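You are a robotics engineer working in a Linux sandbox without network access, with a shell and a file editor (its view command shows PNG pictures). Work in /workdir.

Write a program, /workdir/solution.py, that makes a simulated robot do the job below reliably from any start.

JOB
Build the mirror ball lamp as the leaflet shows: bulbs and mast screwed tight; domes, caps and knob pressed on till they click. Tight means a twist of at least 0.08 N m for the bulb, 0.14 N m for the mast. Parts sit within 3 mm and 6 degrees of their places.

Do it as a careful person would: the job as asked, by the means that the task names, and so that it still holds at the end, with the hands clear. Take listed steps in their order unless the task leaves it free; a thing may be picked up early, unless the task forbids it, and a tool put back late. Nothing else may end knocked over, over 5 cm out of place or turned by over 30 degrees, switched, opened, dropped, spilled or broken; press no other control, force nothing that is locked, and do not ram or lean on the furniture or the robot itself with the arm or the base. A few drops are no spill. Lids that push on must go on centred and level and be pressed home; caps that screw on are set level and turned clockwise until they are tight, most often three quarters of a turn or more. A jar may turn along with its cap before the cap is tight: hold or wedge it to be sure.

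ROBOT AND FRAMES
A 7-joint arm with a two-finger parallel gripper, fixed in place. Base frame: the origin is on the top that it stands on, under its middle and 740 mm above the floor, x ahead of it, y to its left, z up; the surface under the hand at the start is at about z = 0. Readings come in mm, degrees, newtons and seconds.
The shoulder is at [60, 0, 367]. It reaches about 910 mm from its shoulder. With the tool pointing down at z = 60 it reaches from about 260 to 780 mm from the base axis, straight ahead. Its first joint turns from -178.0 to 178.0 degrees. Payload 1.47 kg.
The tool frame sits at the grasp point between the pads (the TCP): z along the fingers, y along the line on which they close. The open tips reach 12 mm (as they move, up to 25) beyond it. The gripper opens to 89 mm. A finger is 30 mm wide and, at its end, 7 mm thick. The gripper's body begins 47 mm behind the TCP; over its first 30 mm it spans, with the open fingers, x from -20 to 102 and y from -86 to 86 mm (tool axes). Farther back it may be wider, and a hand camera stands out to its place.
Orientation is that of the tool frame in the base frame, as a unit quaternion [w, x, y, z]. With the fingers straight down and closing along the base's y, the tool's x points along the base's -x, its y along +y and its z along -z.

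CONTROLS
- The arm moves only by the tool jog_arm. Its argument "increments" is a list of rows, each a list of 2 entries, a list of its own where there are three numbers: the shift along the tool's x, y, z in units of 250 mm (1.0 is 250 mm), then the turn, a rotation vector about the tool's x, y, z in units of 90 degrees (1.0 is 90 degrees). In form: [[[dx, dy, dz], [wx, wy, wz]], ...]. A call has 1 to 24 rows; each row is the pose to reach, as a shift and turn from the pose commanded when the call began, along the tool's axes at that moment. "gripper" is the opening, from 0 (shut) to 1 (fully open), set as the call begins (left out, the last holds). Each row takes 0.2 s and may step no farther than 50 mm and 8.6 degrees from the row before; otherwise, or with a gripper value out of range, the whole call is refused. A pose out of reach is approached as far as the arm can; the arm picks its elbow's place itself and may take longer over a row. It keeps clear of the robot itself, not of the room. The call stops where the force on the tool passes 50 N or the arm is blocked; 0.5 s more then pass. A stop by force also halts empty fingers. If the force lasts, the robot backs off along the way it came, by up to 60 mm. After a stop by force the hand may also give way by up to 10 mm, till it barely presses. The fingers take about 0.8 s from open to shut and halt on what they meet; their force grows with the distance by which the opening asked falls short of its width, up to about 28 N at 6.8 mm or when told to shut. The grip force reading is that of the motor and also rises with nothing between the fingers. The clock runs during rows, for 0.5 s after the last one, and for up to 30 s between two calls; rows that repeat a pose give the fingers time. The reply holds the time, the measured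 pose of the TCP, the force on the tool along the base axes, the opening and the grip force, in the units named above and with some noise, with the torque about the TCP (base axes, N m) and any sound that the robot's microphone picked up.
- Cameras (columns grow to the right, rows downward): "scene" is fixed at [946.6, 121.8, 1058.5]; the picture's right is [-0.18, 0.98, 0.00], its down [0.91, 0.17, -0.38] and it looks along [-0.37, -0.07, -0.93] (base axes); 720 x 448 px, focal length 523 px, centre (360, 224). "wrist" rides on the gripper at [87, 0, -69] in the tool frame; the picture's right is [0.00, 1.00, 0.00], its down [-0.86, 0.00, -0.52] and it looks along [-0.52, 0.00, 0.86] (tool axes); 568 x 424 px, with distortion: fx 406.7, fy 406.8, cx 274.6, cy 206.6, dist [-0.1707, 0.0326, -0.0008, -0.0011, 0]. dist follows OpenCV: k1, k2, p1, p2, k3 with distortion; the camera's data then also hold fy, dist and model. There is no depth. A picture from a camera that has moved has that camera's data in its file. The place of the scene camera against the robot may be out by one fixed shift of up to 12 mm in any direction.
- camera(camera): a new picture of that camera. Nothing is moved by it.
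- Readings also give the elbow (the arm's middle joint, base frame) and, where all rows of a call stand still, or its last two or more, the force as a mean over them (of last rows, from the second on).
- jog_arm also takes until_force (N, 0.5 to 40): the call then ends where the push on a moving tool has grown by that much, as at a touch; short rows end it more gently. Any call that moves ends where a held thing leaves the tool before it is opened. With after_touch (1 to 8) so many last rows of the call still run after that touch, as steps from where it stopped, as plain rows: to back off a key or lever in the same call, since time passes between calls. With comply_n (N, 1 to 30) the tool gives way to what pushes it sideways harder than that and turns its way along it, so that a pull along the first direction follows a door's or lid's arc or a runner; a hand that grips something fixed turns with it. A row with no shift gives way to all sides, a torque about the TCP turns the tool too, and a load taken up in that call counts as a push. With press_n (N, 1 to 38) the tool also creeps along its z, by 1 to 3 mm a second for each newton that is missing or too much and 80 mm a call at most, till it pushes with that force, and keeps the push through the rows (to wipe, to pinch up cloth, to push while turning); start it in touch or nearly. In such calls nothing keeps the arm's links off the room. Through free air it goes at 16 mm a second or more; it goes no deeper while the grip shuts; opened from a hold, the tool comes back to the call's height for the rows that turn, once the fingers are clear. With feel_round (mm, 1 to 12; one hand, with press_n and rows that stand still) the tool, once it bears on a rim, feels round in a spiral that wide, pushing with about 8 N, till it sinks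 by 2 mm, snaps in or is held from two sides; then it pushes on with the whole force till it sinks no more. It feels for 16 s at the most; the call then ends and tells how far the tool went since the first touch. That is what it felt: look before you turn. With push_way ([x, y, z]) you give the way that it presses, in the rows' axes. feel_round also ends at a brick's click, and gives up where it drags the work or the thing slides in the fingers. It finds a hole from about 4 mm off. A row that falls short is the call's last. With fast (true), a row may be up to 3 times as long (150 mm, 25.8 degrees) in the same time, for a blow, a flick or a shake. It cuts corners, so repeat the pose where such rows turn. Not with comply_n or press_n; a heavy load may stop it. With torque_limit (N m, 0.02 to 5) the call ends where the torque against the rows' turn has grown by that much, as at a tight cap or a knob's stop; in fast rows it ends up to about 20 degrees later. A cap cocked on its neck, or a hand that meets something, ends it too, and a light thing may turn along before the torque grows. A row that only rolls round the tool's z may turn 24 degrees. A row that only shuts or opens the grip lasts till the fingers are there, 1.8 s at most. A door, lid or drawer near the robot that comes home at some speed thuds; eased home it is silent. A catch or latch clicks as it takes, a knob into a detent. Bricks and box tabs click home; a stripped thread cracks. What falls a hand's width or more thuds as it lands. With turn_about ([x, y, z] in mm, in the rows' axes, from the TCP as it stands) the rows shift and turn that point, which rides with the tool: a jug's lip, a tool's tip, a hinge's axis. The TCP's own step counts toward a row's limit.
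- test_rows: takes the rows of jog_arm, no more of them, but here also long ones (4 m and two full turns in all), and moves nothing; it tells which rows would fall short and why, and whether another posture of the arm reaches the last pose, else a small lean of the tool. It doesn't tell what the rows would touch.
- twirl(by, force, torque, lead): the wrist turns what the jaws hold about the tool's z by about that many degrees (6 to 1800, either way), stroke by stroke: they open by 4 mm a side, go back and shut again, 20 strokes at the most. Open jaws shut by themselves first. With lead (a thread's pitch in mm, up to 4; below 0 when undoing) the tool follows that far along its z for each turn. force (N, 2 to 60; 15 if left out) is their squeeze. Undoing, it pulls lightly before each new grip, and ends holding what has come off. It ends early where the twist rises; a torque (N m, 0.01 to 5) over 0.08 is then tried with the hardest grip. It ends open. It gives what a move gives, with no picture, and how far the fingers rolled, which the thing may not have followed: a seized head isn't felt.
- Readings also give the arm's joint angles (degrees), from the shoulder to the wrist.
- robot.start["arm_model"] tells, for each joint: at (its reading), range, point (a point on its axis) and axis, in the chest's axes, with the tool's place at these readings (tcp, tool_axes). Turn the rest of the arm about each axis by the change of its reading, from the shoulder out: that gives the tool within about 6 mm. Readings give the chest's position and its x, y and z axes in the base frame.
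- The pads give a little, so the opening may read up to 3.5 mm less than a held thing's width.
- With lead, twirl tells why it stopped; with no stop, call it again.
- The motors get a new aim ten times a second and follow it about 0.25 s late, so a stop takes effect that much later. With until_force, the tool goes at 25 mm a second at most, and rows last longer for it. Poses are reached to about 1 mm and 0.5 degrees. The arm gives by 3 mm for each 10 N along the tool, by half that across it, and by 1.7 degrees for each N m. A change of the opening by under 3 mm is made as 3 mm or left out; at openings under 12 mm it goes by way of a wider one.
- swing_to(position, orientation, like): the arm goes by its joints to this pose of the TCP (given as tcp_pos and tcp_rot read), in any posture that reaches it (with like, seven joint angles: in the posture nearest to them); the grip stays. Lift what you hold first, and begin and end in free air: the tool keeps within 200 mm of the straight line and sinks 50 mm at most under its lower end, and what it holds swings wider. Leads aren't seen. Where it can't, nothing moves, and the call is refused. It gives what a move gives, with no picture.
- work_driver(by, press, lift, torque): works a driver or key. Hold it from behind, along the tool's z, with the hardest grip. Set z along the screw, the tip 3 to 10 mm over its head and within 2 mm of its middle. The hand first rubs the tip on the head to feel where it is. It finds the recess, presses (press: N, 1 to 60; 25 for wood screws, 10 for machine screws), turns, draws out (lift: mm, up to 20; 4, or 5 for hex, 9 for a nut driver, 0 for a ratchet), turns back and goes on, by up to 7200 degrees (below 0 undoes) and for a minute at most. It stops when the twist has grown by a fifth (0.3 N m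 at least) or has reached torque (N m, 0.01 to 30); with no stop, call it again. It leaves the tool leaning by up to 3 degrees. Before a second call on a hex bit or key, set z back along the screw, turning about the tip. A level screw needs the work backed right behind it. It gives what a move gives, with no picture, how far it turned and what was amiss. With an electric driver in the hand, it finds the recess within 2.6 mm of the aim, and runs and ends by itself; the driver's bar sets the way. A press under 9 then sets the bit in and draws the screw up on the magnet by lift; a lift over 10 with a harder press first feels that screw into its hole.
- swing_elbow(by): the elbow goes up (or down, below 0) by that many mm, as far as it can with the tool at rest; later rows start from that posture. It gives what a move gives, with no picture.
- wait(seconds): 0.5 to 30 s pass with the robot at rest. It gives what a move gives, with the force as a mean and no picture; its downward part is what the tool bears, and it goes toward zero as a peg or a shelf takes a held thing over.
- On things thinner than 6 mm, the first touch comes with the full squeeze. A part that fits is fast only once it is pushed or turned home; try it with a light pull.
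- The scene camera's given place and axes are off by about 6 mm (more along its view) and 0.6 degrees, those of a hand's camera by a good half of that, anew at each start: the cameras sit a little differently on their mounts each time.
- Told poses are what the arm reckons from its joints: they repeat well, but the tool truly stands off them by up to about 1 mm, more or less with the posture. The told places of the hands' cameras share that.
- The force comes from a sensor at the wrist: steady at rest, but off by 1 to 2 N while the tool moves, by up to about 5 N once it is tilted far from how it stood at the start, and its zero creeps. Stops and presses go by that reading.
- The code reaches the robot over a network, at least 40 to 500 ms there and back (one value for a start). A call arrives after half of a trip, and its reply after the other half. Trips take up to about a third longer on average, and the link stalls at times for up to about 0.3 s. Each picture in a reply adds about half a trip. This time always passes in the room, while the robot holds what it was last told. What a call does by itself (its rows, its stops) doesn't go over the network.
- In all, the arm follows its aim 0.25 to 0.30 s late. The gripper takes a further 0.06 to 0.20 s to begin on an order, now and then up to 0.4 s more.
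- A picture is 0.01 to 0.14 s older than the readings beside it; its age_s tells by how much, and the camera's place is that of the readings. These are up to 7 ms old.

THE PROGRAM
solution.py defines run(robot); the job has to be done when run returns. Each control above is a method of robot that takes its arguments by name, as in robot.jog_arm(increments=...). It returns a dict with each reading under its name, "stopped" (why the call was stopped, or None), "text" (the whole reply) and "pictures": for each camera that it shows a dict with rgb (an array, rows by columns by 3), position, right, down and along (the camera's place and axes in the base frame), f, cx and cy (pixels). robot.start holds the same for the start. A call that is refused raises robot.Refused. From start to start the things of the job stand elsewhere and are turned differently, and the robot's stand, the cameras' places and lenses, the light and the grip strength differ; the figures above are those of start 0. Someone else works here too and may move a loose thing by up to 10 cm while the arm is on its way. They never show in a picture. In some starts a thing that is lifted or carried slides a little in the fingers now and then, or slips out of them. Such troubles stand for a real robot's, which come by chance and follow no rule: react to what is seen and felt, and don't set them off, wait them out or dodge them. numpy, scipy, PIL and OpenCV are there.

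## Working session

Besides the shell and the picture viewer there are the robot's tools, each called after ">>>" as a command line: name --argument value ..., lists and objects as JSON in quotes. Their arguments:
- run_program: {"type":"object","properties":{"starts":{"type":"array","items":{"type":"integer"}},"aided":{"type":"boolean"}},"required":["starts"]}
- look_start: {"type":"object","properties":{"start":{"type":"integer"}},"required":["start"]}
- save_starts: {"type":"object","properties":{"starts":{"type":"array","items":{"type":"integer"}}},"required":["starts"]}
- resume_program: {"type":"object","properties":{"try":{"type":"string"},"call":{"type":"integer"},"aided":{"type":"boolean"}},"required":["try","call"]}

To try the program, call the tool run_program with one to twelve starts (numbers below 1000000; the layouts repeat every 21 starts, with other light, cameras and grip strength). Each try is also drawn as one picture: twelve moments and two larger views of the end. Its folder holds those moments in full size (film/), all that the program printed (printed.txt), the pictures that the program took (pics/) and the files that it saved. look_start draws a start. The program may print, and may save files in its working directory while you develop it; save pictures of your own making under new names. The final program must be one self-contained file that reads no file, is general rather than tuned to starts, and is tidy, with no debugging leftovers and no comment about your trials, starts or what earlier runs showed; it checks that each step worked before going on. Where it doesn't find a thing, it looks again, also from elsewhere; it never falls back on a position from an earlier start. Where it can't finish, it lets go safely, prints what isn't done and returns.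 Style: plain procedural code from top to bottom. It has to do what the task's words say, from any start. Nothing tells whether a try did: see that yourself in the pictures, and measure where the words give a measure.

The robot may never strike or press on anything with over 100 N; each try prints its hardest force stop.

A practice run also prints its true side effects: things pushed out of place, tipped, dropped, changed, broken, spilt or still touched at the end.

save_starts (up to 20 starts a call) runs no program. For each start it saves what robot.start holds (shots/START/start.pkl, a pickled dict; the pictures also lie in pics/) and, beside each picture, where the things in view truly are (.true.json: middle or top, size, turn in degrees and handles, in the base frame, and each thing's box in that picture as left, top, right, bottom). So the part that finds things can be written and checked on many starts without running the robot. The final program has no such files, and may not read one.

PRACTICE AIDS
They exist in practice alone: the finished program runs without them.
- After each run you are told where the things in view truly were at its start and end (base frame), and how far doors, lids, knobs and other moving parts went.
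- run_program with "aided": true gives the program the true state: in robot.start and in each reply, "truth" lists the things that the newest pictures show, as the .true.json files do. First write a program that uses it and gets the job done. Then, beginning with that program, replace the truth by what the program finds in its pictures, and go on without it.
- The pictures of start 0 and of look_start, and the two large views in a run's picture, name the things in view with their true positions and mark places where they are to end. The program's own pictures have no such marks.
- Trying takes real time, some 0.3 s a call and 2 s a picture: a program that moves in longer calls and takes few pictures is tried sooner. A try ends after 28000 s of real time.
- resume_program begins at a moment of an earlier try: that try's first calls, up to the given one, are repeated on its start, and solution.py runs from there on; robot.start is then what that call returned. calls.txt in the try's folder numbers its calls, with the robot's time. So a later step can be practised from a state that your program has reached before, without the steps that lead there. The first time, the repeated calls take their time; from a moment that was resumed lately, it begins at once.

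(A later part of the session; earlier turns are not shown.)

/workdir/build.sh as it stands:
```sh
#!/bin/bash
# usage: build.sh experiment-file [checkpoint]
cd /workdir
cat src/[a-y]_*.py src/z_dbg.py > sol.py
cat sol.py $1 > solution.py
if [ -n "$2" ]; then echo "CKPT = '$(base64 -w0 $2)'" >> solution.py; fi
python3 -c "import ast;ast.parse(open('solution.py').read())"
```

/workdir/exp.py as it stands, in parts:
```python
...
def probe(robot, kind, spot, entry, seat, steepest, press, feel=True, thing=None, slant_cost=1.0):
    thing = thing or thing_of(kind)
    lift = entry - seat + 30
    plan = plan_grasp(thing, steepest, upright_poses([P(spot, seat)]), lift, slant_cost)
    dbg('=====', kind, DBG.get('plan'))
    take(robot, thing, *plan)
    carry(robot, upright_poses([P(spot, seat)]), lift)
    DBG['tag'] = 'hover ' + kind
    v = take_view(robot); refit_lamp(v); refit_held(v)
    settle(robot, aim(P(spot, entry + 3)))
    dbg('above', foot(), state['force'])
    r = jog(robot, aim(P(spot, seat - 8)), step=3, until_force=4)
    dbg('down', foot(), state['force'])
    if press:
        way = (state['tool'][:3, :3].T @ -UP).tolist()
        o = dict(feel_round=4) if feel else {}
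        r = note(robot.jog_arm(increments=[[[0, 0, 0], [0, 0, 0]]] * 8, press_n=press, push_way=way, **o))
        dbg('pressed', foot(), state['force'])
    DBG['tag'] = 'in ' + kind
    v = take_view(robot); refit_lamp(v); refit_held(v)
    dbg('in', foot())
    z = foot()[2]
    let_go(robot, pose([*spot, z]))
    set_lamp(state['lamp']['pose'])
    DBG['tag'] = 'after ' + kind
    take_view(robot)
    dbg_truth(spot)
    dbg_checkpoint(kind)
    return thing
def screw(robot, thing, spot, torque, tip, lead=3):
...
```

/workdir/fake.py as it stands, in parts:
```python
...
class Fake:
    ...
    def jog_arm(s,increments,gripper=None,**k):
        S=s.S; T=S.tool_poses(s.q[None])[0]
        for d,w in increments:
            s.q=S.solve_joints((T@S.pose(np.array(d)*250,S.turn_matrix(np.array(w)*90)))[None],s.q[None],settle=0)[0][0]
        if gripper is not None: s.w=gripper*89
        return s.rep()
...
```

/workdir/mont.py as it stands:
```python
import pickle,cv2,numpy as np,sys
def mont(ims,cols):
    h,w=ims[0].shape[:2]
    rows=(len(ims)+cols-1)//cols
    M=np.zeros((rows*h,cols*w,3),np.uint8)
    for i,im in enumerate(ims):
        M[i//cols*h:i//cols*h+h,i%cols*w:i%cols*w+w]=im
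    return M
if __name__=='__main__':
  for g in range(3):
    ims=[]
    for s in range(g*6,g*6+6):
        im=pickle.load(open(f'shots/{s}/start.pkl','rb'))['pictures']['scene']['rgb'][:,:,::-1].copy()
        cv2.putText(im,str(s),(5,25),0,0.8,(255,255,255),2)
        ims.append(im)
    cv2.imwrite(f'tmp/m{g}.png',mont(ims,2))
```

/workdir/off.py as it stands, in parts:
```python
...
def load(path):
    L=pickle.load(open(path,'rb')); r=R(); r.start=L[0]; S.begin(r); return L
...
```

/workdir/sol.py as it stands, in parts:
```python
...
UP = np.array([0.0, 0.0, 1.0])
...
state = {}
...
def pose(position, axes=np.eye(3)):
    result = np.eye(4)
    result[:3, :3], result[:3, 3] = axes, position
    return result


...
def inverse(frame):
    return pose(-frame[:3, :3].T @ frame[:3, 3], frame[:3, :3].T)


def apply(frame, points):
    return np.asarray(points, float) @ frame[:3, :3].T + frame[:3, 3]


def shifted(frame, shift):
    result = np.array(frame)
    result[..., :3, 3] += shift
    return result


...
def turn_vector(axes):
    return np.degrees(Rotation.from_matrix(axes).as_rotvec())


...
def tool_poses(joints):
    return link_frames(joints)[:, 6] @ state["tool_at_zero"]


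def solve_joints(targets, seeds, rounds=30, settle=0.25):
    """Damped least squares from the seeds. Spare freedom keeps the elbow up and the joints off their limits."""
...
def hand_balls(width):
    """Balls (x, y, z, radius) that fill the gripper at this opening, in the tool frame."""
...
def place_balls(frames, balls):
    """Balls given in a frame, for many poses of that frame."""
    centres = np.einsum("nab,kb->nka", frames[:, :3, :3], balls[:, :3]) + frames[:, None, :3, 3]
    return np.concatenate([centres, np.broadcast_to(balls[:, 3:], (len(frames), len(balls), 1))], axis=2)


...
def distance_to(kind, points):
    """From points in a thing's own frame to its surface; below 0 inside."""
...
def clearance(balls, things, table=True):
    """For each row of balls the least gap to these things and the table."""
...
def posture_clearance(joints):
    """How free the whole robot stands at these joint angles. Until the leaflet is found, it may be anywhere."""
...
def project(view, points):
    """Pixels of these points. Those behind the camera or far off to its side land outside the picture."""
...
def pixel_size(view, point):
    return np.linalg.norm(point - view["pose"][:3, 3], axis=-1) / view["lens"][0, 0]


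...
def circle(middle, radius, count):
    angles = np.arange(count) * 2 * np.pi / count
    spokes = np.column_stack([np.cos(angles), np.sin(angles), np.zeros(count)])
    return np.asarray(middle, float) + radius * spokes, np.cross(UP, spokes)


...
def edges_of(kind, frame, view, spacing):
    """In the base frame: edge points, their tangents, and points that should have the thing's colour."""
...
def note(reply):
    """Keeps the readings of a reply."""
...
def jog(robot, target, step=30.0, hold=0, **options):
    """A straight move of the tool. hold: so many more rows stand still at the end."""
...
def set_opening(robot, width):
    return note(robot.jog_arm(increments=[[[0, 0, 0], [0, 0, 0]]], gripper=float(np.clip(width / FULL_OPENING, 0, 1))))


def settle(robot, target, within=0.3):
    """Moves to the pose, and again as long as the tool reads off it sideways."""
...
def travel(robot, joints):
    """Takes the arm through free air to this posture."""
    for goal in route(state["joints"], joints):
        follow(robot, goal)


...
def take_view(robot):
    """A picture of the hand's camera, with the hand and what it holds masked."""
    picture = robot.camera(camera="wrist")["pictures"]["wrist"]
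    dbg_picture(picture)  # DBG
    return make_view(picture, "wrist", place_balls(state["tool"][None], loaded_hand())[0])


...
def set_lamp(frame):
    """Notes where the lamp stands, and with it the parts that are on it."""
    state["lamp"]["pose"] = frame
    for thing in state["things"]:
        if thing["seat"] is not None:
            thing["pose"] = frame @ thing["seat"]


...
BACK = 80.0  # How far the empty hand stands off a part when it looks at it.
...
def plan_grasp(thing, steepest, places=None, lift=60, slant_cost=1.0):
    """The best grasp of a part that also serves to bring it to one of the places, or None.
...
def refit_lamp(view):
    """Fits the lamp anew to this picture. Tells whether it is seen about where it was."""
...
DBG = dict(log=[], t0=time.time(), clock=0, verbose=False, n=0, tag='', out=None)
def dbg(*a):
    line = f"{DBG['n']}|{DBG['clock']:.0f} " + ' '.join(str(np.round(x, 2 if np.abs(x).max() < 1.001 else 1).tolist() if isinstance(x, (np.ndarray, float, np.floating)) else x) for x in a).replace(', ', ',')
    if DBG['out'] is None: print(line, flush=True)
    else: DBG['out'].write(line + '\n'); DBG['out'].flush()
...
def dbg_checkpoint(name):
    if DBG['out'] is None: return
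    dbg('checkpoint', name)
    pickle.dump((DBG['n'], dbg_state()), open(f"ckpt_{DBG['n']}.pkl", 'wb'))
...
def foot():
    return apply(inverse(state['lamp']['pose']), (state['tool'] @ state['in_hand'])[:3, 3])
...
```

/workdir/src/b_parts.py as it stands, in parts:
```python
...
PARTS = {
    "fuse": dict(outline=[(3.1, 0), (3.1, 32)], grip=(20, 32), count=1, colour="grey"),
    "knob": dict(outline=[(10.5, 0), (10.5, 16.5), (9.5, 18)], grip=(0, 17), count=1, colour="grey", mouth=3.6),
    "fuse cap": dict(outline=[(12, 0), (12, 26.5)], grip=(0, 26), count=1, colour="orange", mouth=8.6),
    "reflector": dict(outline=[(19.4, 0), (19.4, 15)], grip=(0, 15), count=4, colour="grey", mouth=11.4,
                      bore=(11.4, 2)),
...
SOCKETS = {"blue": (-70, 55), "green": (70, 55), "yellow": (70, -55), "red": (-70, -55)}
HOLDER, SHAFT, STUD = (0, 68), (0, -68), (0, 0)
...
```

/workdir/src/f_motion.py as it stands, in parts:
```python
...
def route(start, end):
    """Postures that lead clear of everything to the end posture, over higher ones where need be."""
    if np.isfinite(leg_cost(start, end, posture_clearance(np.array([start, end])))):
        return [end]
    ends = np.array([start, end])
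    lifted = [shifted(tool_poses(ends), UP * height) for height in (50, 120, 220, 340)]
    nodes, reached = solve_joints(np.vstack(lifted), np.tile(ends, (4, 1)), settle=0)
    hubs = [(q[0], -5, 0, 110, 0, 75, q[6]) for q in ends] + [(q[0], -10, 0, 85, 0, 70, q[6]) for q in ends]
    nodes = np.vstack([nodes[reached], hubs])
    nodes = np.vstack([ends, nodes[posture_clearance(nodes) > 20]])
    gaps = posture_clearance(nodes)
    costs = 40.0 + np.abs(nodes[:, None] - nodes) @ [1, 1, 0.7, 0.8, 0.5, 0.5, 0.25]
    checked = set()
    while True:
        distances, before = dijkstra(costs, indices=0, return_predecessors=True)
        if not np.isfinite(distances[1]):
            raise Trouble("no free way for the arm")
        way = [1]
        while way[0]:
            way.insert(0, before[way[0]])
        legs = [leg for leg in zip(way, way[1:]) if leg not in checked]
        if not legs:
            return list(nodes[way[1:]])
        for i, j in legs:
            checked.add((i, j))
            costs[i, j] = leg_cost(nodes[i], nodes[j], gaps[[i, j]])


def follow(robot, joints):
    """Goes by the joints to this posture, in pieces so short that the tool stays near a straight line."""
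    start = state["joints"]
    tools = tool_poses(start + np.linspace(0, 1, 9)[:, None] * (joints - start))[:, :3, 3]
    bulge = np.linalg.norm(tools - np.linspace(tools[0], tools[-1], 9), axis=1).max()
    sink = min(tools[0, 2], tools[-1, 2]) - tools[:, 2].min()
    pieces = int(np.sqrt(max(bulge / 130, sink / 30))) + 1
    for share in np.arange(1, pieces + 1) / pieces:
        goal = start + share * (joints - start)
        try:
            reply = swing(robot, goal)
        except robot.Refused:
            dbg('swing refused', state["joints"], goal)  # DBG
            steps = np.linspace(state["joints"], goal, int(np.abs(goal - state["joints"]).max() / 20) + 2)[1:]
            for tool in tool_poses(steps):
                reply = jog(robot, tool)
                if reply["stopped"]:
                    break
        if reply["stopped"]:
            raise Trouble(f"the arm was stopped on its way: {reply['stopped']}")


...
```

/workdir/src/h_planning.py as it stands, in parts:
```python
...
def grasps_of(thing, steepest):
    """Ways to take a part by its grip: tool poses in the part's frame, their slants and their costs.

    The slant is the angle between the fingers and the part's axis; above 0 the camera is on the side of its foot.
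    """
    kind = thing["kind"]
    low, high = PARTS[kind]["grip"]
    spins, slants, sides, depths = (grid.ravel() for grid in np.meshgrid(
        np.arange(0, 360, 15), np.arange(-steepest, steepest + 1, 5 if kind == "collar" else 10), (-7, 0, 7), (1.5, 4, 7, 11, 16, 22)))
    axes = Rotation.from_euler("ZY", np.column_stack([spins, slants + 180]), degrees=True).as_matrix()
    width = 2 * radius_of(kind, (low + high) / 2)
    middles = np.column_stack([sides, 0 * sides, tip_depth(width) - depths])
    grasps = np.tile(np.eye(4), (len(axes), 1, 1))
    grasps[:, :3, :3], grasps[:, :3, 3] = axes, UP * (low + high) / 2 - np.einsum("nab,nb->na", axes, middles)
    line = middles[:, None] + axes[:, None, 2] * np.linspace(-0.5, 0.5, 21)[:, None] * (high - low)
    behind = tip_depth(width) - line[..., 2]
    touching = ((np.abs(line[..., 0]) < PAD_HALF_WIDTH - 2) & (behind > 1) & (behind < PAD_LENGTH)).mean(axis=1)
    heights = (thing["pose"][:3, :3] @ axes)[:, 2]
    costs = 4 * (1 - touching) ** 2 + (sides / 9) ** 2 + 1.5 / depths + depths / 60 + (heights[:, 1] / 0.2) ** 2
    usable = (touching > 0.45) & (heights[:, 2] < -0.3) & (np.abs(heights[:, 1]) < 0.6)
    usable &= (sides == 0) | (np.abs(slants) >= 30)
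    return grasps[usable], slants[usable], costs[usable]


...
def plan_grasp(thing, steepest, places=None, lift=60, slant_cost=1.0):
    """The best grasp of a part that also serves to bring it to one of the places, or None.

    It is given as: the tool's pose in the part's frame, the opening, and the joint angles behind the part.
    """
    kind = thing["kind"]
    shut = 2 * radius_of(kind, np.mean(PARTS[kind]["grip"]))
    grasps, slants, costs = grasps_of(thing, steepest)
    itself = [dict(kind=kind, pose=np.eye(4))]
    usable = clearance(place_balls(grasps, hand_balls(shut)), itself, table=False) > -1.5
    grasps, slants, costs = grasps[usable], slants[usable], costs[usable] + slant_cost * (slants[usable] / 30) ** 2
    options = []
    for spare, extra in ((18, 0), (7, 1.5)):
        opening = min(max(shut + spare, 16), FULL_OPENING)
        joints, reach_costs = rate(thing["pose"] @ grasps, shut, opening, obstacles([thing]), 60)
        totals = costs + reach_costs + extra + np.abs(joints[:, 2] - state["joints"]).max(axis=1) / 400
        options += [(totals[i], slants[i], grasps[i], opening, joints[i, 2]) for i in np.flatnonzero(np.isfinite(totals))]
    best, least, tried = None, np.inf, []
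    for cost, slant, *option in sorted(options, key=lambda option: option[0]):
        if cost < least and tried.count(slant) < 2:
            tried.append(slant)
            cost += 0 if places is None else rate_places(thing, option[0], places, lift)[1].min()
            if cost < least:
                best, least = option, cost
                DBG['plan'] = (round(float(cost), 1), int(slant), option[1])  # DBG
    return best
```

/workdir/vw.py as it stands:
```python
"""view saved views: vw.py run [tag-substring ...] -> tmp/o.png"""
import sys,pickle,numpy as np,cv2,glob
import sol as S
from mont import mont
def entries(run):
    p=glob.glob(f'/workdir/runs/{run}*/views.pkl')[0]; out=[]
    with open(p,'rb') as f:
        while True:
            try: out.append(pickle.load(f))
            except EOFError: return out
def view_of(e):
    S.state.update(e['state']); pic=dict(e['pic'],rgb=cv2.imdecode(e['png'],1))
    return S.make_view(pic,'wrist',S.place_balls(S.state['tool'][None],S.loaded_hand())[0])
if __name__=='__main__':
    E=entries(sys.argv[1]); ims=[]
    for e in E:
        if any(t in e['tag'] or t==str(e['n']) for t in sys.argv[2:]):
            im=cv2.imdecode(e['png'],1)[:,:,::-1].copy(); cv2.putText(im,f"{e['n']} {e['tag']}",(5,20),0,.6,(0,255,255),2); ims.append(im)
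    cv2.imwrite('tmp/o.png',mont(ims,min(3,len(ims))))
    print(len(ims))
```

View /workdir/tmp/o.png

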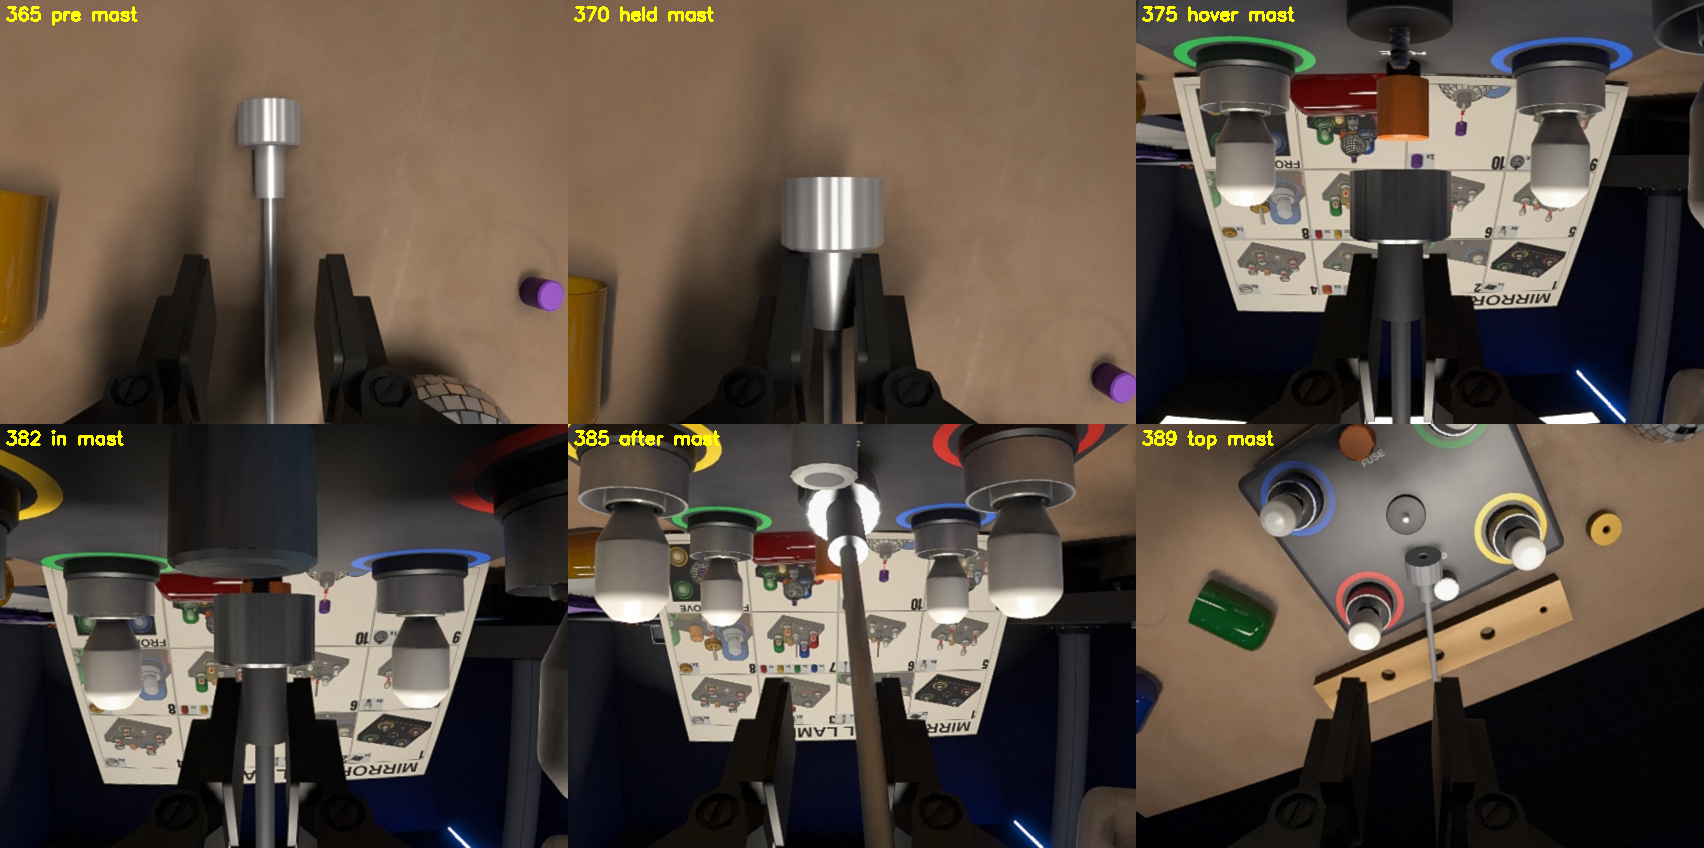

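```bash
cd /workdir && grep -i -m3 "refus" runs/014_start0/calls.txt | cut -c1-300; cat > tmp/lm.py <<'E'
import sys; sys.path.insert(0,'.')
from vw import *
def crop(v,c3,half,lines,out=400,gain=.55):
    c=S.project(v,c3); k=out/(2*half/S.pixel_size(v,c3))
    M=np.array([[k,0,out/2-k*c[0]],[0,k,out/2-k*c[1]]]); im=cv2.warpAffine(v['rgb'][:,:,::-1].copy(),M,(out,out),flags=cv2.INTER_CUBIC)
    im=(255*(im/255.)**gain).astype(np.uint8)
    for p in S.project(v,lines): cv2.circle(im,tuple(np.rint(M@[*p,1]).astype(int).tolist()),1,(0,255,0),-1)
    return im
if __name__=='__main__':
  ims=[]
  for run,n,spot,circs in (('012',230,S.STUD,[(3,60),(16,48),(16,40.3)]),('012',233,S.STUD,[(3,60),(16,48),(16,40.3)]),('014',375,S.STUD,[(3,60),(16,48),(16,40.3)]),('014',382,S.STUD,[(3,60),(16,48)]),('011',69,S.SHAFT,[(3,55),(3,40.3)]),('011',41,S.SHAFT,[(3,55),(3,40.3)]),('012',233,S.SHAFT,[(10.5,45),(10.5,62)]),('014',385,S.SHAFT,[(10.5,45),(10.5,62)])):
    e=[e for e in entries(run) if e['n']==n][0]; v=view_of(e); L=S.state['lamp']['pose']
    pts=np.vstack([S.apply(L,S.circle((*spot,h),r,int(r*2)+8)[0]) for r,h in circs])
    if n==382: pts=np.vstack([pts,S.edges_of('mast',v['tool']@S.state['in_hand'],v,2)[0]])
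    im=crop(v,S.apply(L,[*spot,55]),22,pts); cv2.putText(im,str(n),(5,20),0,.6,(0,255,255),2); ims.append(im)
  cv2.imwrite('tmp/o.png',mont(ims,4))
E
python3 tmp/lm.py
```

```text
(no output)
```

View /workdir/tmp/o.png

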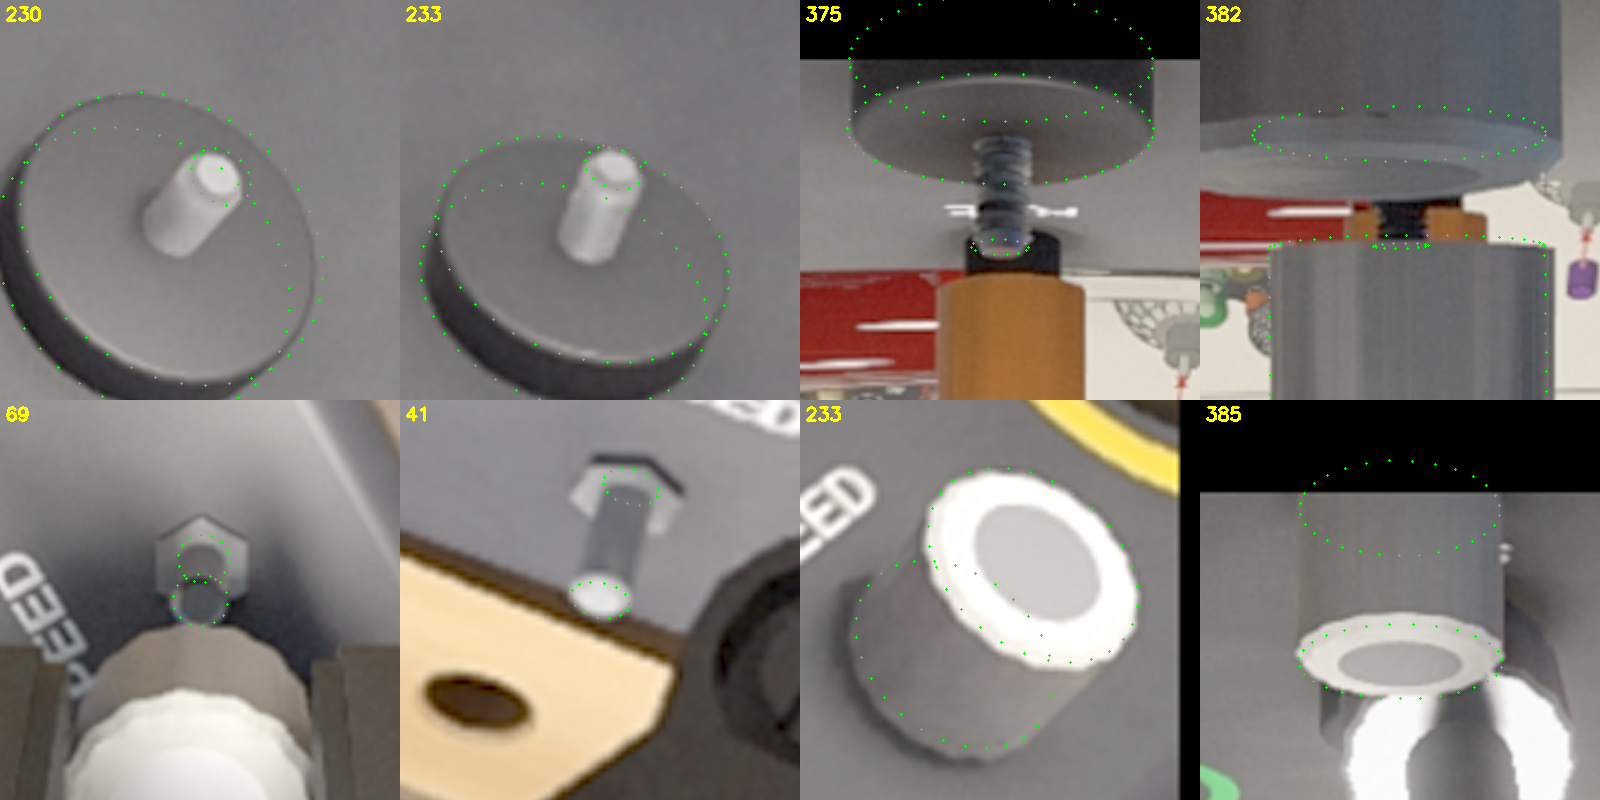

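```bash
cd /workdir && python3 - <<'E'
p='src/f_motion.py'; s=open(p).read()
s=s.replace("""        except robot.Refused:
            dbg('swing refused', state["joints"], goal)  # DBG""","""        except robot.Refused:
            dbg('swing refused', state["joints"], goal, __import__('sys').exc_info()[1])  # DBG""")
open(p,'w').write(s)
s=open('exp0.py').read()
open('exp.py','w').write(s+'''    t = probe(robot, 'mast', STUD, 60, 52, 90, 8, True, slant_cost=0.3)
    screw(robot, t, STUD, 0.08, 135, 1)
''')
E
./build.sh exp.py runs/014_start0/ckpt_361.pkl; grep -n -E "^(250|289|330) " runs/014_start0/calls.txt
```

```text
250:250 434.2 s jog_arm
289:289 562.8 s jog_arm
330:330 695.6 s jog_arm
```

>>> resume_program --try "014_start0" --call 361

```text
start 0: the program ran to its end; ended at 921 s after 35 calls; force stops 0; side effects: none; picture: runs/015_start0/film.png
truly, at the start (base frame, mm): lamp base middle [518.0, 152.0, 33.0], turned 48.0 degrees; reflector middle [420.0, -124.0, 8.0], turned 40.0 degrees; reflector middle [485.0, -183.0, 8.0], turned -52.0 degrees; reflector middle [348.0, 199.0, 8.0], turned 41.0 degrees; reflector middle [338.0, -225.0, 8.0], turned -22.0 degrees; fuse middle [679.0, 96.0, 21.0], turned 45.0 degrees; collar middle [701.0, 190.0, 7.0], turned 160.0 degrees; mirror ball middle [683.0, 315.0, 45.0], turned 44.0 degrees; bulb middle [605.0, -78.0, 13.0], turned 2.0 degrees; red dome middle [425.0, 295.0, 25.0], turned 68.0 degrees; bulb middle [292.0, -31.0, 13.0], turned 145.0 degrees; yellow dome middle [548.0, 495.0, 25.0], turned -127.0 degrees; bulb middle [700.0, 18.0, 13.0], turned -50.0 degrees; green dome middle [385.0, -2.0, 25.0], turned -13.0 degrees; bulb middle [559.0, -121.0, 13.0], turned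 -57.0 degrees; blue dome middle [264.0, -165.0, 25.0], turned 68.0 degrees
truly, at the end (base frame, mm): lamp base middle [517.0, 150.0, 33.0], turned 48.0 degrees; reflector middle [511.0, 61.0, 56.0], turned 42.0 degrees; reflector middle [523.0, 239.0, 56.0], turned -48.0 degrees; reflector middle [429.0, 135.0, 56.0], turned 43.0 degrees; reflector middle [605.0, 166.0, 56.0], turned -4.0 degrees; collar middle [701.0, 190.0, 7.0], turned 160.0 degrees; mirror ball middle [683.0, 315.0, 45.0], turned 44.0 degrees; bulb middle [511.0, 61.0, 77.0], turned 116.0 degrees; red dome middle [425.0, 295.0, 25.0], turned 68.0 degrees; bulb middle [430.0, 135.0, 77.0], turned 96.0 degrees; yellow dome middle [548.0, 495.0, 25.0], turned -127.0 degrees; bulb middle [523.0, 239.0, 77.0], turned 167.0 degrees; green dome middle [385.0, -2.0, 25.0], turned -13.0 degrees; bulb middle [605.0, 165.0, 77.0], turned 24.0 degrees; blue dome middle [264.0, -165.0, 25.0], turned 68.0 degrees; fuse cap middle [467.0, 195.0, 62.0], turned 101.0 degrees
```

```bash
cd /workdir && cat runs/015_start0/dbg.txt | cut -c1-320 ; python3 vw.py 015 "in mast" "after mast" "twirled"; ls runs/015_start0/*.pkl
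```

```text
361|798 ===== mast (3.8,-60,np.float64(32.0))
364|801 refit mast [1.0,-0.3,-1.5] turn 0.59 score 0.79
368|807 grip mast 14.1 expected 14.0 F [-0.2,0.8,-1.1]
370|809 held mast foot [1.9,-0.5,0.2] turn [0.0,2.0,-0.0] [0.75,0.85,0.48]
375|817 lamp [-3.5,2.5,0.8] edges 0.42 share 0.25
375|817 held mast foot [-0.17,-0.05,0.29] turn [0.16,-0.55,-0.3] [0.74,0.98,0.47]
378|822 above [-0.4,-0.2,62.6] [-0.4,0.4,-2.2]
379|824    . z 97.1 F [-0.1,0.7,-0.8] T [0.09,0.14,-0.07] w 14.1 {'stopped': 'row 6: touch'}
379|824 down [0.8,0.2,51.3] [-0.1,0.7,-0.8]
380|841    . z 96.8 F [-1.3,-3.1,7.9] T [0.11,0.36,0.02] w 14.1 {'the tool went since the first touch': [-0.8,0.5,-0.3]}
380|841 pressed [0.9,1.4,51.1] [-1.3,-3.1,7.9]
381|841 lamp [2.2,-2.7,0.9] edges 0.45 share 0.47
381|841 held mast foot [0.9,0.9,-7.4] turn [-0.3,3.9,0.6] [0.34,0.97,0.46]
381|841 in [-0.1,-5.5,53.8]
384|846 truth []
384|846 checkpoint mast
384|846 screw cost 0.25
393|858 checkpoint at mast
394|918    . z 208.0 F [-0.8,0.6,-1.3] T [-0.08,-0.17,0.03] w 12.8 {'fingers rolled': 980.0,'strokes': 6}
395|918 truth []
396|920 checkpoint screwed
3
runs/015_start0/ckpt_384.pkl
runs/015_start0/ckpt_393.pkl
runs/015_start0/ckpt_396.pkl
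runs/015_start0/views.pkl
```

View /workdir/tmp/o.png

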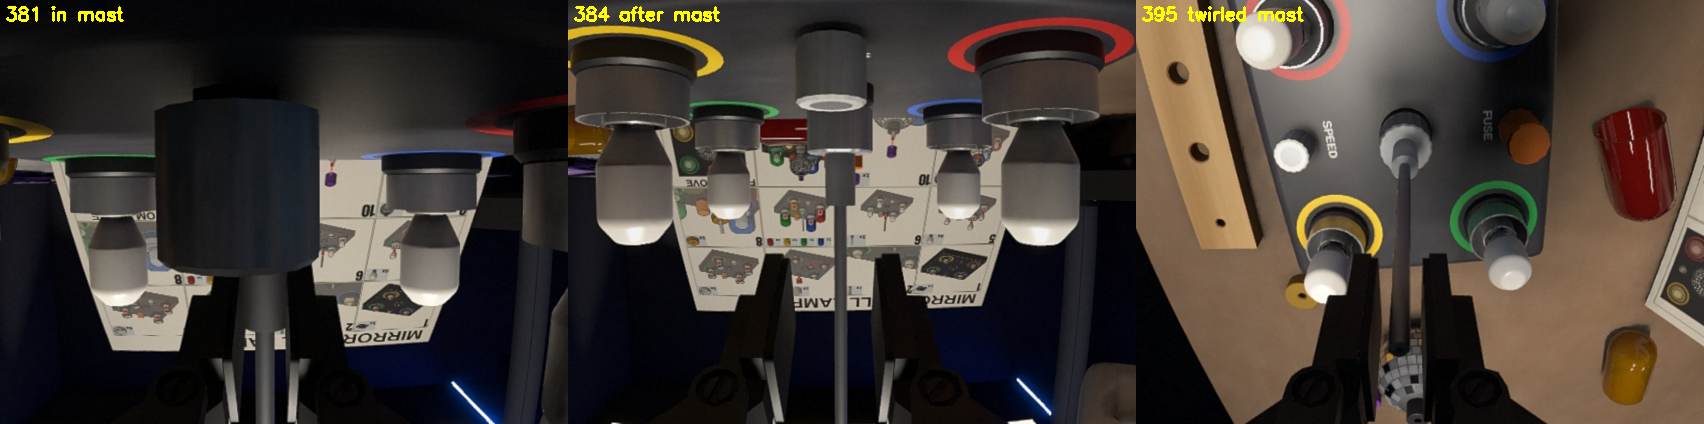

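```bash
cd /workdir && ls runs | tail -4
```

```text
012_start0
013_start0
014_start0
015_start0
```

```bash
cd /workdir && python3 - <<'E'
s=open('exp0.py').read()
open('exp.py','w').write(s+'''    t = [t for t in state['things'] if t['kind'] == 'mast'][0]
    t['seat'] = pose([0, 0, 48]); set_lamp(state['lamp']['pose'])
    jog(robot, shifted(state['tool'], -UP * 70), step=15, until_force=6)
    for k in range(2):
        r = note(robot.twirl(by=720, force=15, torque=0.08, lead=1))
    jog(robot, shifted(state['tool'], UP * 70), step=15)
    dbg_checkpoint('run down')
    for grip in ((24, 45), (0, 21)):
        PARTS['mast']['grip'] = grip
        grasp, opening, joints = plan_grasp(t, 50)
        dbg('=====', DBG['plan'])
        set_opening(robot, opening); travel(robot, joints)
        DBG['tag'] = 'pre nut'
        refit_lamp(take_view(robot))
        target = t['pose'] @ grasp
        settle(robot, shifted(target, -30 * target[:3, 2]), 0.5)
        jog(robot, target, step=5, until_force=6)
        note(robot.wait(seconds=0.5)); F0, T0 = state['force'], state['torque']
        set_opening(robot, 0)
        take_view(robot)
        def axial():
            return (state['torque'] - T0 + np.cross((state['tool'][:3, 3] - t['pose'][:3, 3]) / 1000, state['force'] - F0))[2]
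        dbg('shut', state['width'], state['force'] - F0, axial())
        for k in range(5):
            about = apply(inverse(state['tool']), t['pose'][:3, 3]); way = state['tool'][:3, :3].T @ -UP
            before = state['tool']
            r = note(robot.jog_arm(increments=[[[0, 0, 0], (way * a / 90).tolist()] for a in np.arange(1, 11) * 1.0], turn_about=about.tolist(), torque_limit=0.22))
            dbg('turned', turn_vector(state['tool'][:3, :3] @ before[:3, :3].T), 'F', state['force'] - F0, 'axial', axial())
            if abs(axial()) > 0.3: break
        set_opening(robot, opening)
        jog(robot, shifted(state['tool'], -BACK * state['tool'][:3, 2]), step=15)
        DBG['tag'] = 'after nut'
        refit_lamp(take_view(robot)); dbg(turn_vector(state['lamp']['pose'][:3, :3]))
    PARTS['mast']['grip'] = (24, 45)
    dbg_checkpoint('tight')
''')
E
./build.sh exp.py runs/015_start0/ckpt_396.pkl
```

```text
(no output)
```

>>> resume_program --try "015_start0" --call 396

```text
start 0: the program crashed; ended at 1033 s after 5 calls; force stops 0; side effects: none; picture: runs/016_start0/film.png
truly, at the start (base frame, mm): lamp base middle [518.0, 152.0, 33.0], turned 48.0 degrees; reflector middle [420.0, -124.0, 8.0], turned 40.0 degrees; reflector middle [485.0, -183.0, 8.0], turned -52.0 degrees; reflector middle [348.0, 199.0, 8.0], turned 41.0 degrees; reflector middle [338.0, -225.0, 8.0], turned -22.0 degrees; fuse middle [679.0, 96.0, 21.0], turned 45.0 degrees; collar middle [701.0, 190.0, 7.0], turned 160.0 degrees; mirror ball middle [683.0, 315.0, 45.0], turned 44.0 degrees; bulb middle [605.0, -78.0, 13.0], turned 2.0 degrees; red dome middle [425.0, 295.0, 25.0], turned 68.0 degrees; bulb middle [292.0, -31.0, 13.0], turned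 145.0 degrees; yellow dome middle [548.0, 495.0, 25.0], turned -127.0 degrees; bulb middle [700.0, 18.0, 13.0], turned -50.0 degrees; green dome middle [385.0, -2.0, 25.0], turned -13.0 degrees; bulb middle [559.0, -121.0, 13.0], turned -57.0 degrees; blue dome middle [264.0, -165.0, 25.0], turned 68.0 degrees
truly, at the end (base frame, mm): lamp base middle [518.0, 150.0, 33.0], turned 48.0 degrees; reflector middle [511.0, 62.0, 56.0], turned 42.0 degrees; reflector middle [524.0, 239.0, 56.0], turned -48.0 degrees; reflector middle [430.0, 135.0, 56.0], turned 43.0 degrees; reflector middle [605.0, 166.0, 56.0], turned -4.0 degrees; collar middle [701.0, 190.0, 7.0], turned 160.0 degrees; mirror ball middle [683.0, 315.0, 45.0], turned 44.0 degrees; bulb middle [512.0, 61.0, 77.0], turned 116.0 degrees; red dome middle [425.0, 295.0, 25.0], turned 68.0 degrees; bulb middle [430.0, 135.0, 77.0], turned 96.0 degrees; yellow dome middle [548.0, 495.0, 25.0], turned -127.0 degrees; bulb middle [523.0, 239.0, 77.0], turned 167.0 degrees; green dome middle [385.0, -2.0, 25.0], turned -13.0 degrees; bulb middle [605.0, 166.0, 77.0], turned 24.0 degrees; blue dome middle [264.0, -165.0, 25.0], turned 68.0 degrees; fuse cap middle [467.0, 196.0, 62.0], turned 101.0 degrees
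Traceback (most recent call last):
  File "solution.py", line 1502, in run
    set_opening(robot, opening); travel(robot, joints)
                                 ~~~~~~^^^^^^^^^^^^^^^
  File "solution.py", line 1019, in travel
    for goal in route(state["joints"], joints):
                ~~~~~^^^^^^^^^^^^^^^^^^^^^^^^^
  File "solution.py", line 983, in route
    raise Trouble("no free way for the arm")
<run_path>.Trouble: no free way for the arm
```

```bash
cd /workdir && cat runs/016_start0/dbg.txt | cut -c1-320 ; python3 vw.py 016 "nut"; ls runs/016_start0/*.pkl
```

```text
398|960    . z 206.7 F [-0.9,1.0,-1.0] T [-0.12,-0.16,0.03] w 12.8 {'fingers rolled': 720.0,'strokes': 5}
399|1027    . z 205.0 F [-1.3,0.9,-1.3] T [-0.1,-0.26,0.04] w 12.8 {'fingers rolled': 720.0,'strokes': 7}
400|1028 checkpoint run down
400|1028 ===== (1.7,20,np.float64(32.0))
runs/016_start0/ckpt_400.pklTraceback (most recent call last):
  File "/workdir/vw.py", line 15, in <module>
    E=entries(sys.argv[1]); ims=[]
  File "/workdir/vw.py", line 6, in entries
    p=glob.glob(f'/workdir/runs/{run}*/views.pkl')[0]; out=[]
      ~~~~~~~~~~~~~~~~~~~~~~~~~~~~~~~~~~~~~~~~~~~~^^^
IndexError: list index out of range
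```

```bash
cd /workdir && python3 - <<'E'
p='src/h_planning.py'; s=open(p).read()
s=s.replace('''    usable = clearance(place_balls(grasps, hand_balls(shut)), itself, table=False) > -1.5
''','''    hand = hand_balls(shut)
    hand[:, 3] += 7 * (hand[:, 3] > 11.5) + 5 * (hand[:, 0] > 20)
    usable = clearance(place_balls(grasps, hand), itself, table=False) > -1.5
''')
s=s.replace("above 0 the camera is on the side of its foot","below 0 the camera is on the side of its foot")
open(p,'w').write(s)
s=open('exp.py').read()
a=s.index("    jog(robot, shifted(state['tool'], -UP * 70)"); b=s.index("    for grip in")
open('exp.py','w').write(s[:a]+s[b:])
E
./build.sh exp.py runs/016_start0/ckpt_400.pkl; tail -1 runs/016_start0/calls.txt
```

```text
401 1033.0 s jog_arm
```

>>> resume_program --try "016_start0" --call 400

```text
start 0: the program crashed; ended at 1033 s after 1 calls; force stops 0; side effects: none; picture: runs/017_start0/film.png
truly, at the start (base frame, mm): lamp base middle [518.0, 152.0, 33.0], turned 48.0 degrees; reflector middle [420.0, -124.0, 8.0], turned 40.0 degrees; reflector middle [485.0, -183.0, 8.0], turned -52.0 degrees; reflector middle [348.0, 199.0, 8.0], turned 41.0 degrees; reflector middle [338.0, -225.0, 8.0], turned -22.0 degrees; fuse middle [679.0, 96.0, 21.0], turned 45.0 degrees; collar middle [701.0, 190.0, 7.0], turned 160.0 degrees; mirror ball middle [683.0, 315.0, 45.0], turned 44.0 degrees; bulb middle [605.0, -78.0, 13.0], turned 2.0 degrees; red dome middle [425.0, 295.0, 25.0], turned 68.0 degrees; bulb middle [292.0, -31.0, 13.0], turned 145.0 degrees; yellow dome middle [548.0, 495.0, 25.0], turned -127.0 degrees; bulb middle [700.0, 18.0, 13.0], turned -50.0 degrees; green dome middle [385.0, -2.0, 25.0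], turned -13.0 degrees; bulb middle [559.0, -121.0, 13.0], turned -57.0 degrees; blue dome middle [264.0, -165.0, 25.0], turned 68.0 degrees
truly, at the end (base frame, mm): lamp base middle [518.0, 150.0, 33.0], turned 48.0 degrees; reflector middle [511.0, 62.0, 56.0], turned 42.0 degrees; reflector middle [524.0, 239.0, 56.0], turned -48.0 degrees; reflector middle [430.0, 135.0, 56.0], turned 43.0 degrees; reflector middle [605.0, 166.0, 56.0], turned -4.0 degrees; collar middle [701.0, 190.0, 7.0], turned 160.0 degrees; mirror ball middle [683.0, 315.0, 45.0], turned 44.0 degrees; bulb middle [512.0, 61.0, 77.0], turned 116.0 degrees; red dome middle [425.0, 295.0, 25.0], turned 68.0 degrees; bulb middle [430.0, 135.0, 77.0], turned 96.0 degrees; yellow dome middle [548.0, 495.0, 25.0], turned -127.0 degrees; bulb middle [523.0, 239.0, 77.0], turned 167.0 degrees; green dome middle [385.0, -2.0, 25.0], turned -13.0 degrees; bulb middle [605.0, 166.0, 77.0], turned 24.0 degrees; blue dome middle [264.0, -165.0, 25.0], turned 68.0 degrees; fuse cap middle [467.0, 196.0, 62.0], turned 101.0 degrees
Traceback (most recent call last):
  File "solution.py", line 1499, in run
    set_opening(robot, opening); travel(robot, joints)
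                                 ~~~~~~^^^^^^^^^^^^^^^
  File "solution.py", line 1019, in travel
    for goal in route(state["joints"], joints):
                ~~~~~^^^^^^^^^^^^^^^^^^^^^^^^^
  File "solution.py", line 983, in route
    raise Trouble("no free way for the arm")
<run_path>.Trouble: no free way for the arm
```

```bash
cd /workdir && cat runs/017_start0/dbg.txt | cut -c1-320 ; python3 vw.py 017 "nut"; ls runs/017_start0/*.pkl
```

```text
400|1028 ===== (2.1,20,np.float64(32.0))Traceback (most recent call last):
  File "/workdir/vw.py", line 15, in <module>
    E=entries(sys.argv[1]); ims=[]
  File "/workdir/vw.py", line 6, in entries
    p=glob.glob(f'/workdir/runs/{run}*/views.pkl')[0]; out=[]
      ~~~~~~~~~~~~~~~~~~~~~~~~~~~~~~~~~~~~~~~~~~~~^^^
IndexError: list index out of range
ls: cannot access 'runs/017_start0/*.pkl': No such file or directory
```

```bash
cd /workdir && cat > tmp/p1.py <<'E'
import sys; sys.path.insert(0,'.')
import pickle,numpy as np, sol as S
np.set_printoptions(precision=1,suppress=True,linewidth=200)
n,st=pickle.load(open('runs/016_start0/ckpt_400.pkl','rb')); S.state.update(st)
t=[t for t in st['things'] if t['kind']=='mast'][0]
g,o,j=S.plan_grasp(t,50); print(S.DBG['plan'],g[:3,3],j,st['joints'])
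S.state['width']=o
print(S.posture_clearance(np.array([st['joints'],j])))
h=S.hand_balls(14); d=S.distance_to('mast',S.apply(g,h[:,:3]))-h[:,3]
i=np.argsort(d)[:30]; print(np.c_[h[i],d[i]][h[i,3]>8])
E
python3 tmp/p1.py
```

```text
(2.1, 20, np.float64(32.0)) [-6.2  3.6 54.3] [ 19.2   3.4  -0.9 150.6  -0.6   5.9   1.4] [  7.1   5.5  11.4 119.3  -1.5  55.5 -23.1]
[43.8 18.9]
[[  50.     0.  -113.    11.     4.6]
 [   5.    16.   -21.9   11.     4.9]
 [   5.   -16.   -21.9   11.     4.9]
 [   0.     9.   -68.    23.     5.8]
 [   0.    -9.   -68.    23.     5.8]]
```

```bash
cd /workdir && python3 - <<'E'
p='src/h_planning.py'; s=open(p).read()
s=s.replace('''    hand = hand_balls(shut)
    hand[:, 3] += 7 * (hand[:, 3] > 11.5) + 5 * (hand[:, 0] > 20)
    usable = clearance(place_balls(grasps, hand), itself, table=False) > -1.5
''','''    hand = hand_balls(shut + 6)
    hand[:, 3] += 7 * (hand[:, 2] < -60)
    usable = clearance(place_balls(grasps, hand), itself, table=False) > 2
''')
open(p,'w').write(s)
p='src/f_motion.py'; s=open(p).read()
s=s.replace('''    lifted = [shifted(tool_poses(ends), UP * height) for height in (50, 120, 220, 340)]
    nodes, reached = solve_joints(np.vstack(lifted), np.tile(ends, (4, 1)), settle=0)
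''','''    tools = tool_poses(ends)
    lifted = [shifted(tools, UP * height - tools[:, :3, 2] * back)
              for height, back in ((50, 0), (120, 0), (220, 0), (340, 0), (0, 70), (70, 70))]
    nodes, reached = solve_joints(np.vstack(lifted), np.tile(ends, (len(lifted), 1)), settle=0)
''')
open(p,'w').write(s)
E
./build.sh exp.py runs/016_start0/ckpt_400.pkl; cat >> tmp/p1.py <<'E'
print(len(S.route(st['joints'],j)))
S.PARTS['mast']['grip']=(0,21); g,o,j=S.plan_grasp(t,50); print(S.DBG['plan'],g[:3,3]); print(len(S.route(st['joints'],j)))
E
python3 tmp/p1.py
```

```text
(3.6, -40, np.float64(32.0)) [  6.8 -11.7  50.6] [  6.2  59.5   4.1  56.   10.7 102.   20.5] [  7.1   5.5  11.4 119.3  -1.5  55.5 -23.1]
[43.8 34.7]
[[ -5.   16.  -21.9  11.   14.7]
 [ -5.  -16.  -21.9  11.   14.7]]
2
(5.0, -40, np.float64(48.0)) [ 3.  -5.2 28.6]
2
```

>>> resume_program --try "016_start0" --call 400

```text
start 0: the program ran to its end; ended at 1092 s after 39 calls; force stops 0; side effects: none; picture: runs/018_start0/film.png
truly, at the start (base frame, mm): lamp base middle [518.0, 152.0, 33.0], turned 48.0 degrees; reflector middle [420.0, -124.0, 8.0], turned 40.0 degrees; reflector middle [485.0, -183.0, 8.0], turned -52.0 degrees; reflector middle [348.0, 199.0, 8.0], turned 41.0 degrees; reflector middle [338.0, -225.0, 8.0], turned -22.0 degrees; fuse middle [679.0, 96.0, 21.0], turned 45.0 degrees; collar middle [701.0, 190.0, 7.0], turned 160.0 degrees; mirror ball middle [683.0, 315.0, 45.0], turned 44.0 degrees; bulb middle [605.0, -78.0, 13.0], turned 2.0 degrees; red dome middle [425.0, 295.0, 25.0], turned 68.0 degrees; bulb middle [292.0, -31.0, 13.0], turned 145.0 degrees; yellow dome middle [548.0, 495.0, 25.0], turned -127.0 degrees; bulb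 middle [700.0, 18.0, 13.0], turned -50.0 degrees; green dome middle [385.0, -2.0, 25.0], turned -13.0 degrees; bulb middle [559.0, -121.0, 13.0], turned -57.0 degrees; blue dome middle [264.0, -165.0, 25.0], turned 68.0 degrees
truly, at the end (base frame, mm): lamp base middle [518.0, 150.0, 33.0], turned 48.0 degrees; reflector middle [511.0, 62.0, 56.0], turned 42.0 degrees; reflector middle [524.0, 239.0, 56.0], turned -48.0 degrees; reflector middle [430.0, 135.0, 56.0], turned 43.0 degrees; reflector middle [605.0, 166.0, 56.0], turned -4.0 degrees; collar middle [701.0, 190.0, 7.0], turned 160.0 degrees; mirror ball middle [683.0, 315.0, 45.0], turned 44.0 degrees; bulb middle [512.0, 61.0, 77.0], turned 116.0 degrees; red dome middle [425.0, 295.0, 25.0], turned 68.0 degrees; bulb middle [430.0, 135.0, 77.0], turned 96.0 degrees; yellow dome middle [548.0, 495.0, 25.0], turned -127.0 degrees; bulb middle [523.0, 239.0, 77.0], turned 167.0 degrees; green dome middle [385.0, -2.0, 25.0], turned -13.0 degrees; bulb middle [605.0, 166.0, 77.0], turned 24.0 degrees; blue dome middle [264.0, -165.0, 25.0], turned 68.0 degrees; fuse cap middle [467.0, 196.0, 62.0], turned 101.0 degrees
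```

```bash
cd /workdir && cat runs/018_start0/dbg.txt | cut -c1-320 ; python3 vw.py 018 "nut"; ls runs/018_start0/*.pkl
```

```text
400|1028 ===== (3.6,-40,np.float64(32.0))
404|1035 lamp [0.75,-0.54,0.07] edges 0.94 share 0.29
412|1045 shut 14.1 [-0.2,-0.3,0.2] -0.02
413|1048 turned [0.2,0.0,-9.6] F [0.4,-0.3,0.1] axial 0.14
414|1051 turned [-0.0,-0.1,-10.2] F [0.0,0.2,0.2] axial 0.14
415|1054 turned [0.1,-0.2,-9.6] F [0.3,0.3,0.1] axial 0.1
416|1057 turned [-0.1,0.0,-10.5] F [0.4,0.8,-0.1] axial 0.1
417|1060 turned [0.3,-0.0,-9.7] F [0.1,0.9,0.9] axial 0.09
420|1063 lamp [0.21,0.01,0.16] edges 0.92 share 0.34
420|1063 [0.1,-0.1,48.0]
420|1063 ===== (5.0,-40,np.float64(48.0))
425|1073 lamp [0.09,-0.04,0.53] edges 0.94 share 0.31
431|1081 shut 29.7 [0.0,-0.1,0.1] 0.02
432|1082    . z 77.5 F [-1.3,0.4,-1.5] T [-0.02,0.03,-0.19] w 29.7 {'stopped': 'row 3: the torque grew by the amount asked'}
432|1082 turned [-0.03,-0.1,-0.72] F [-0.3,-0.1,-0.1] axial -0.2
433|1084    . z 77.5 F [-1.2,0.6,-1.4] T [-0.03,0.02,-0.18] w 29.7 {'stopped': 'row 3: the torque grew by the amount asked'}
433|1084 turned [-0.02,0.04,-0.73] F [-0.2,0.1,0.0] axial -0.19
434|1085    . z 77.7 F [-1.4,0.7,-1.2] T [-0.08,0.01,-0.14] w 29.7 {'stopped': 'row 3: the torque grew by the amount asked'}
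434|1085 turned [0.05,0.04,-0.88] F [-0.4,0.2,0.2] axial -0.15
435|1086    . z 77.7 F [-1.4,0.5,-1.3] T [-0.05,0.03,-0.18] w 29.7 {'stopped': 'row 3: the torque grew by the amount asked'}
435|1086 turned [-0.02,0.04,-0.73] F [-0.4,0.0,0.1] axial -0.19
436|1088    . z 77.7 F [-1.5,0.6,-1.5] T [-0.06,-0.01,-0.15] w 29.7 {'stopped': 'row 3: the torque grew by the amount asked'}
436|1088 turned [-0.03,-0.1,-0.72] F [-0.5,0.1,-0.1] axial -0.16
439|1092 lamp [-0.32,0.03,-0.6] edges 0.95 share 0.3
439|1092 [0.1,-0.0,48.1]
439|1092 checkpoint tight
6
runs/018_start0/ckpt_439.pkl
runs/018_start0/views.pkl
```

```bash
cd /workdir && python3 - <<'E'
s=open('exp.py').read()
s=s.replace("for grip in ((24, 45), (0, 21)):","for grip in ((0, 21),):").replace("np.arange(1, 11) * 1.0], turn_about=about.tolist(), torque_limit=0.22)","np.arange(1, 4) * [1, 1, 2, 3, 3][k]], turn_about=about.tolist())").replace("            if abs(axial()) > 0.3: break\n","")
s+='''    for c in SOCKETS:
        probe(robot, c + ' dome', SOCKETS[c], 106, 42, 90, 25, True, slant_cost=0.3)
    probe(robot, 'collar', STUD, 210, 93, 60, 8, True)
    probe(robot, 'ball', STUD, 210, 106, 40, 8, True)
    probe(robot, 'top cap', STUD, 210, 197, 40, 25, True)
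'''
s=s.replace("    if press:\n","    if press > 10 or foot()[2] > seat + 5:\n")
s=s.replace("        dbg('pressed', foot(), state['force'])\n","        dbg('pressed', foot(), state['force'])\n        if press < 10:\n            jog(robot, shifted(state['tool'], -UP * (foot()[2] - seat + 8)), step=4, until_force=5); dbg('down', foot())\n")
open('exp.py','w').write(s)
E
./build.sh exp.py runs/018_start0/ckpt_439.pkl
```

```text
(no output)
```

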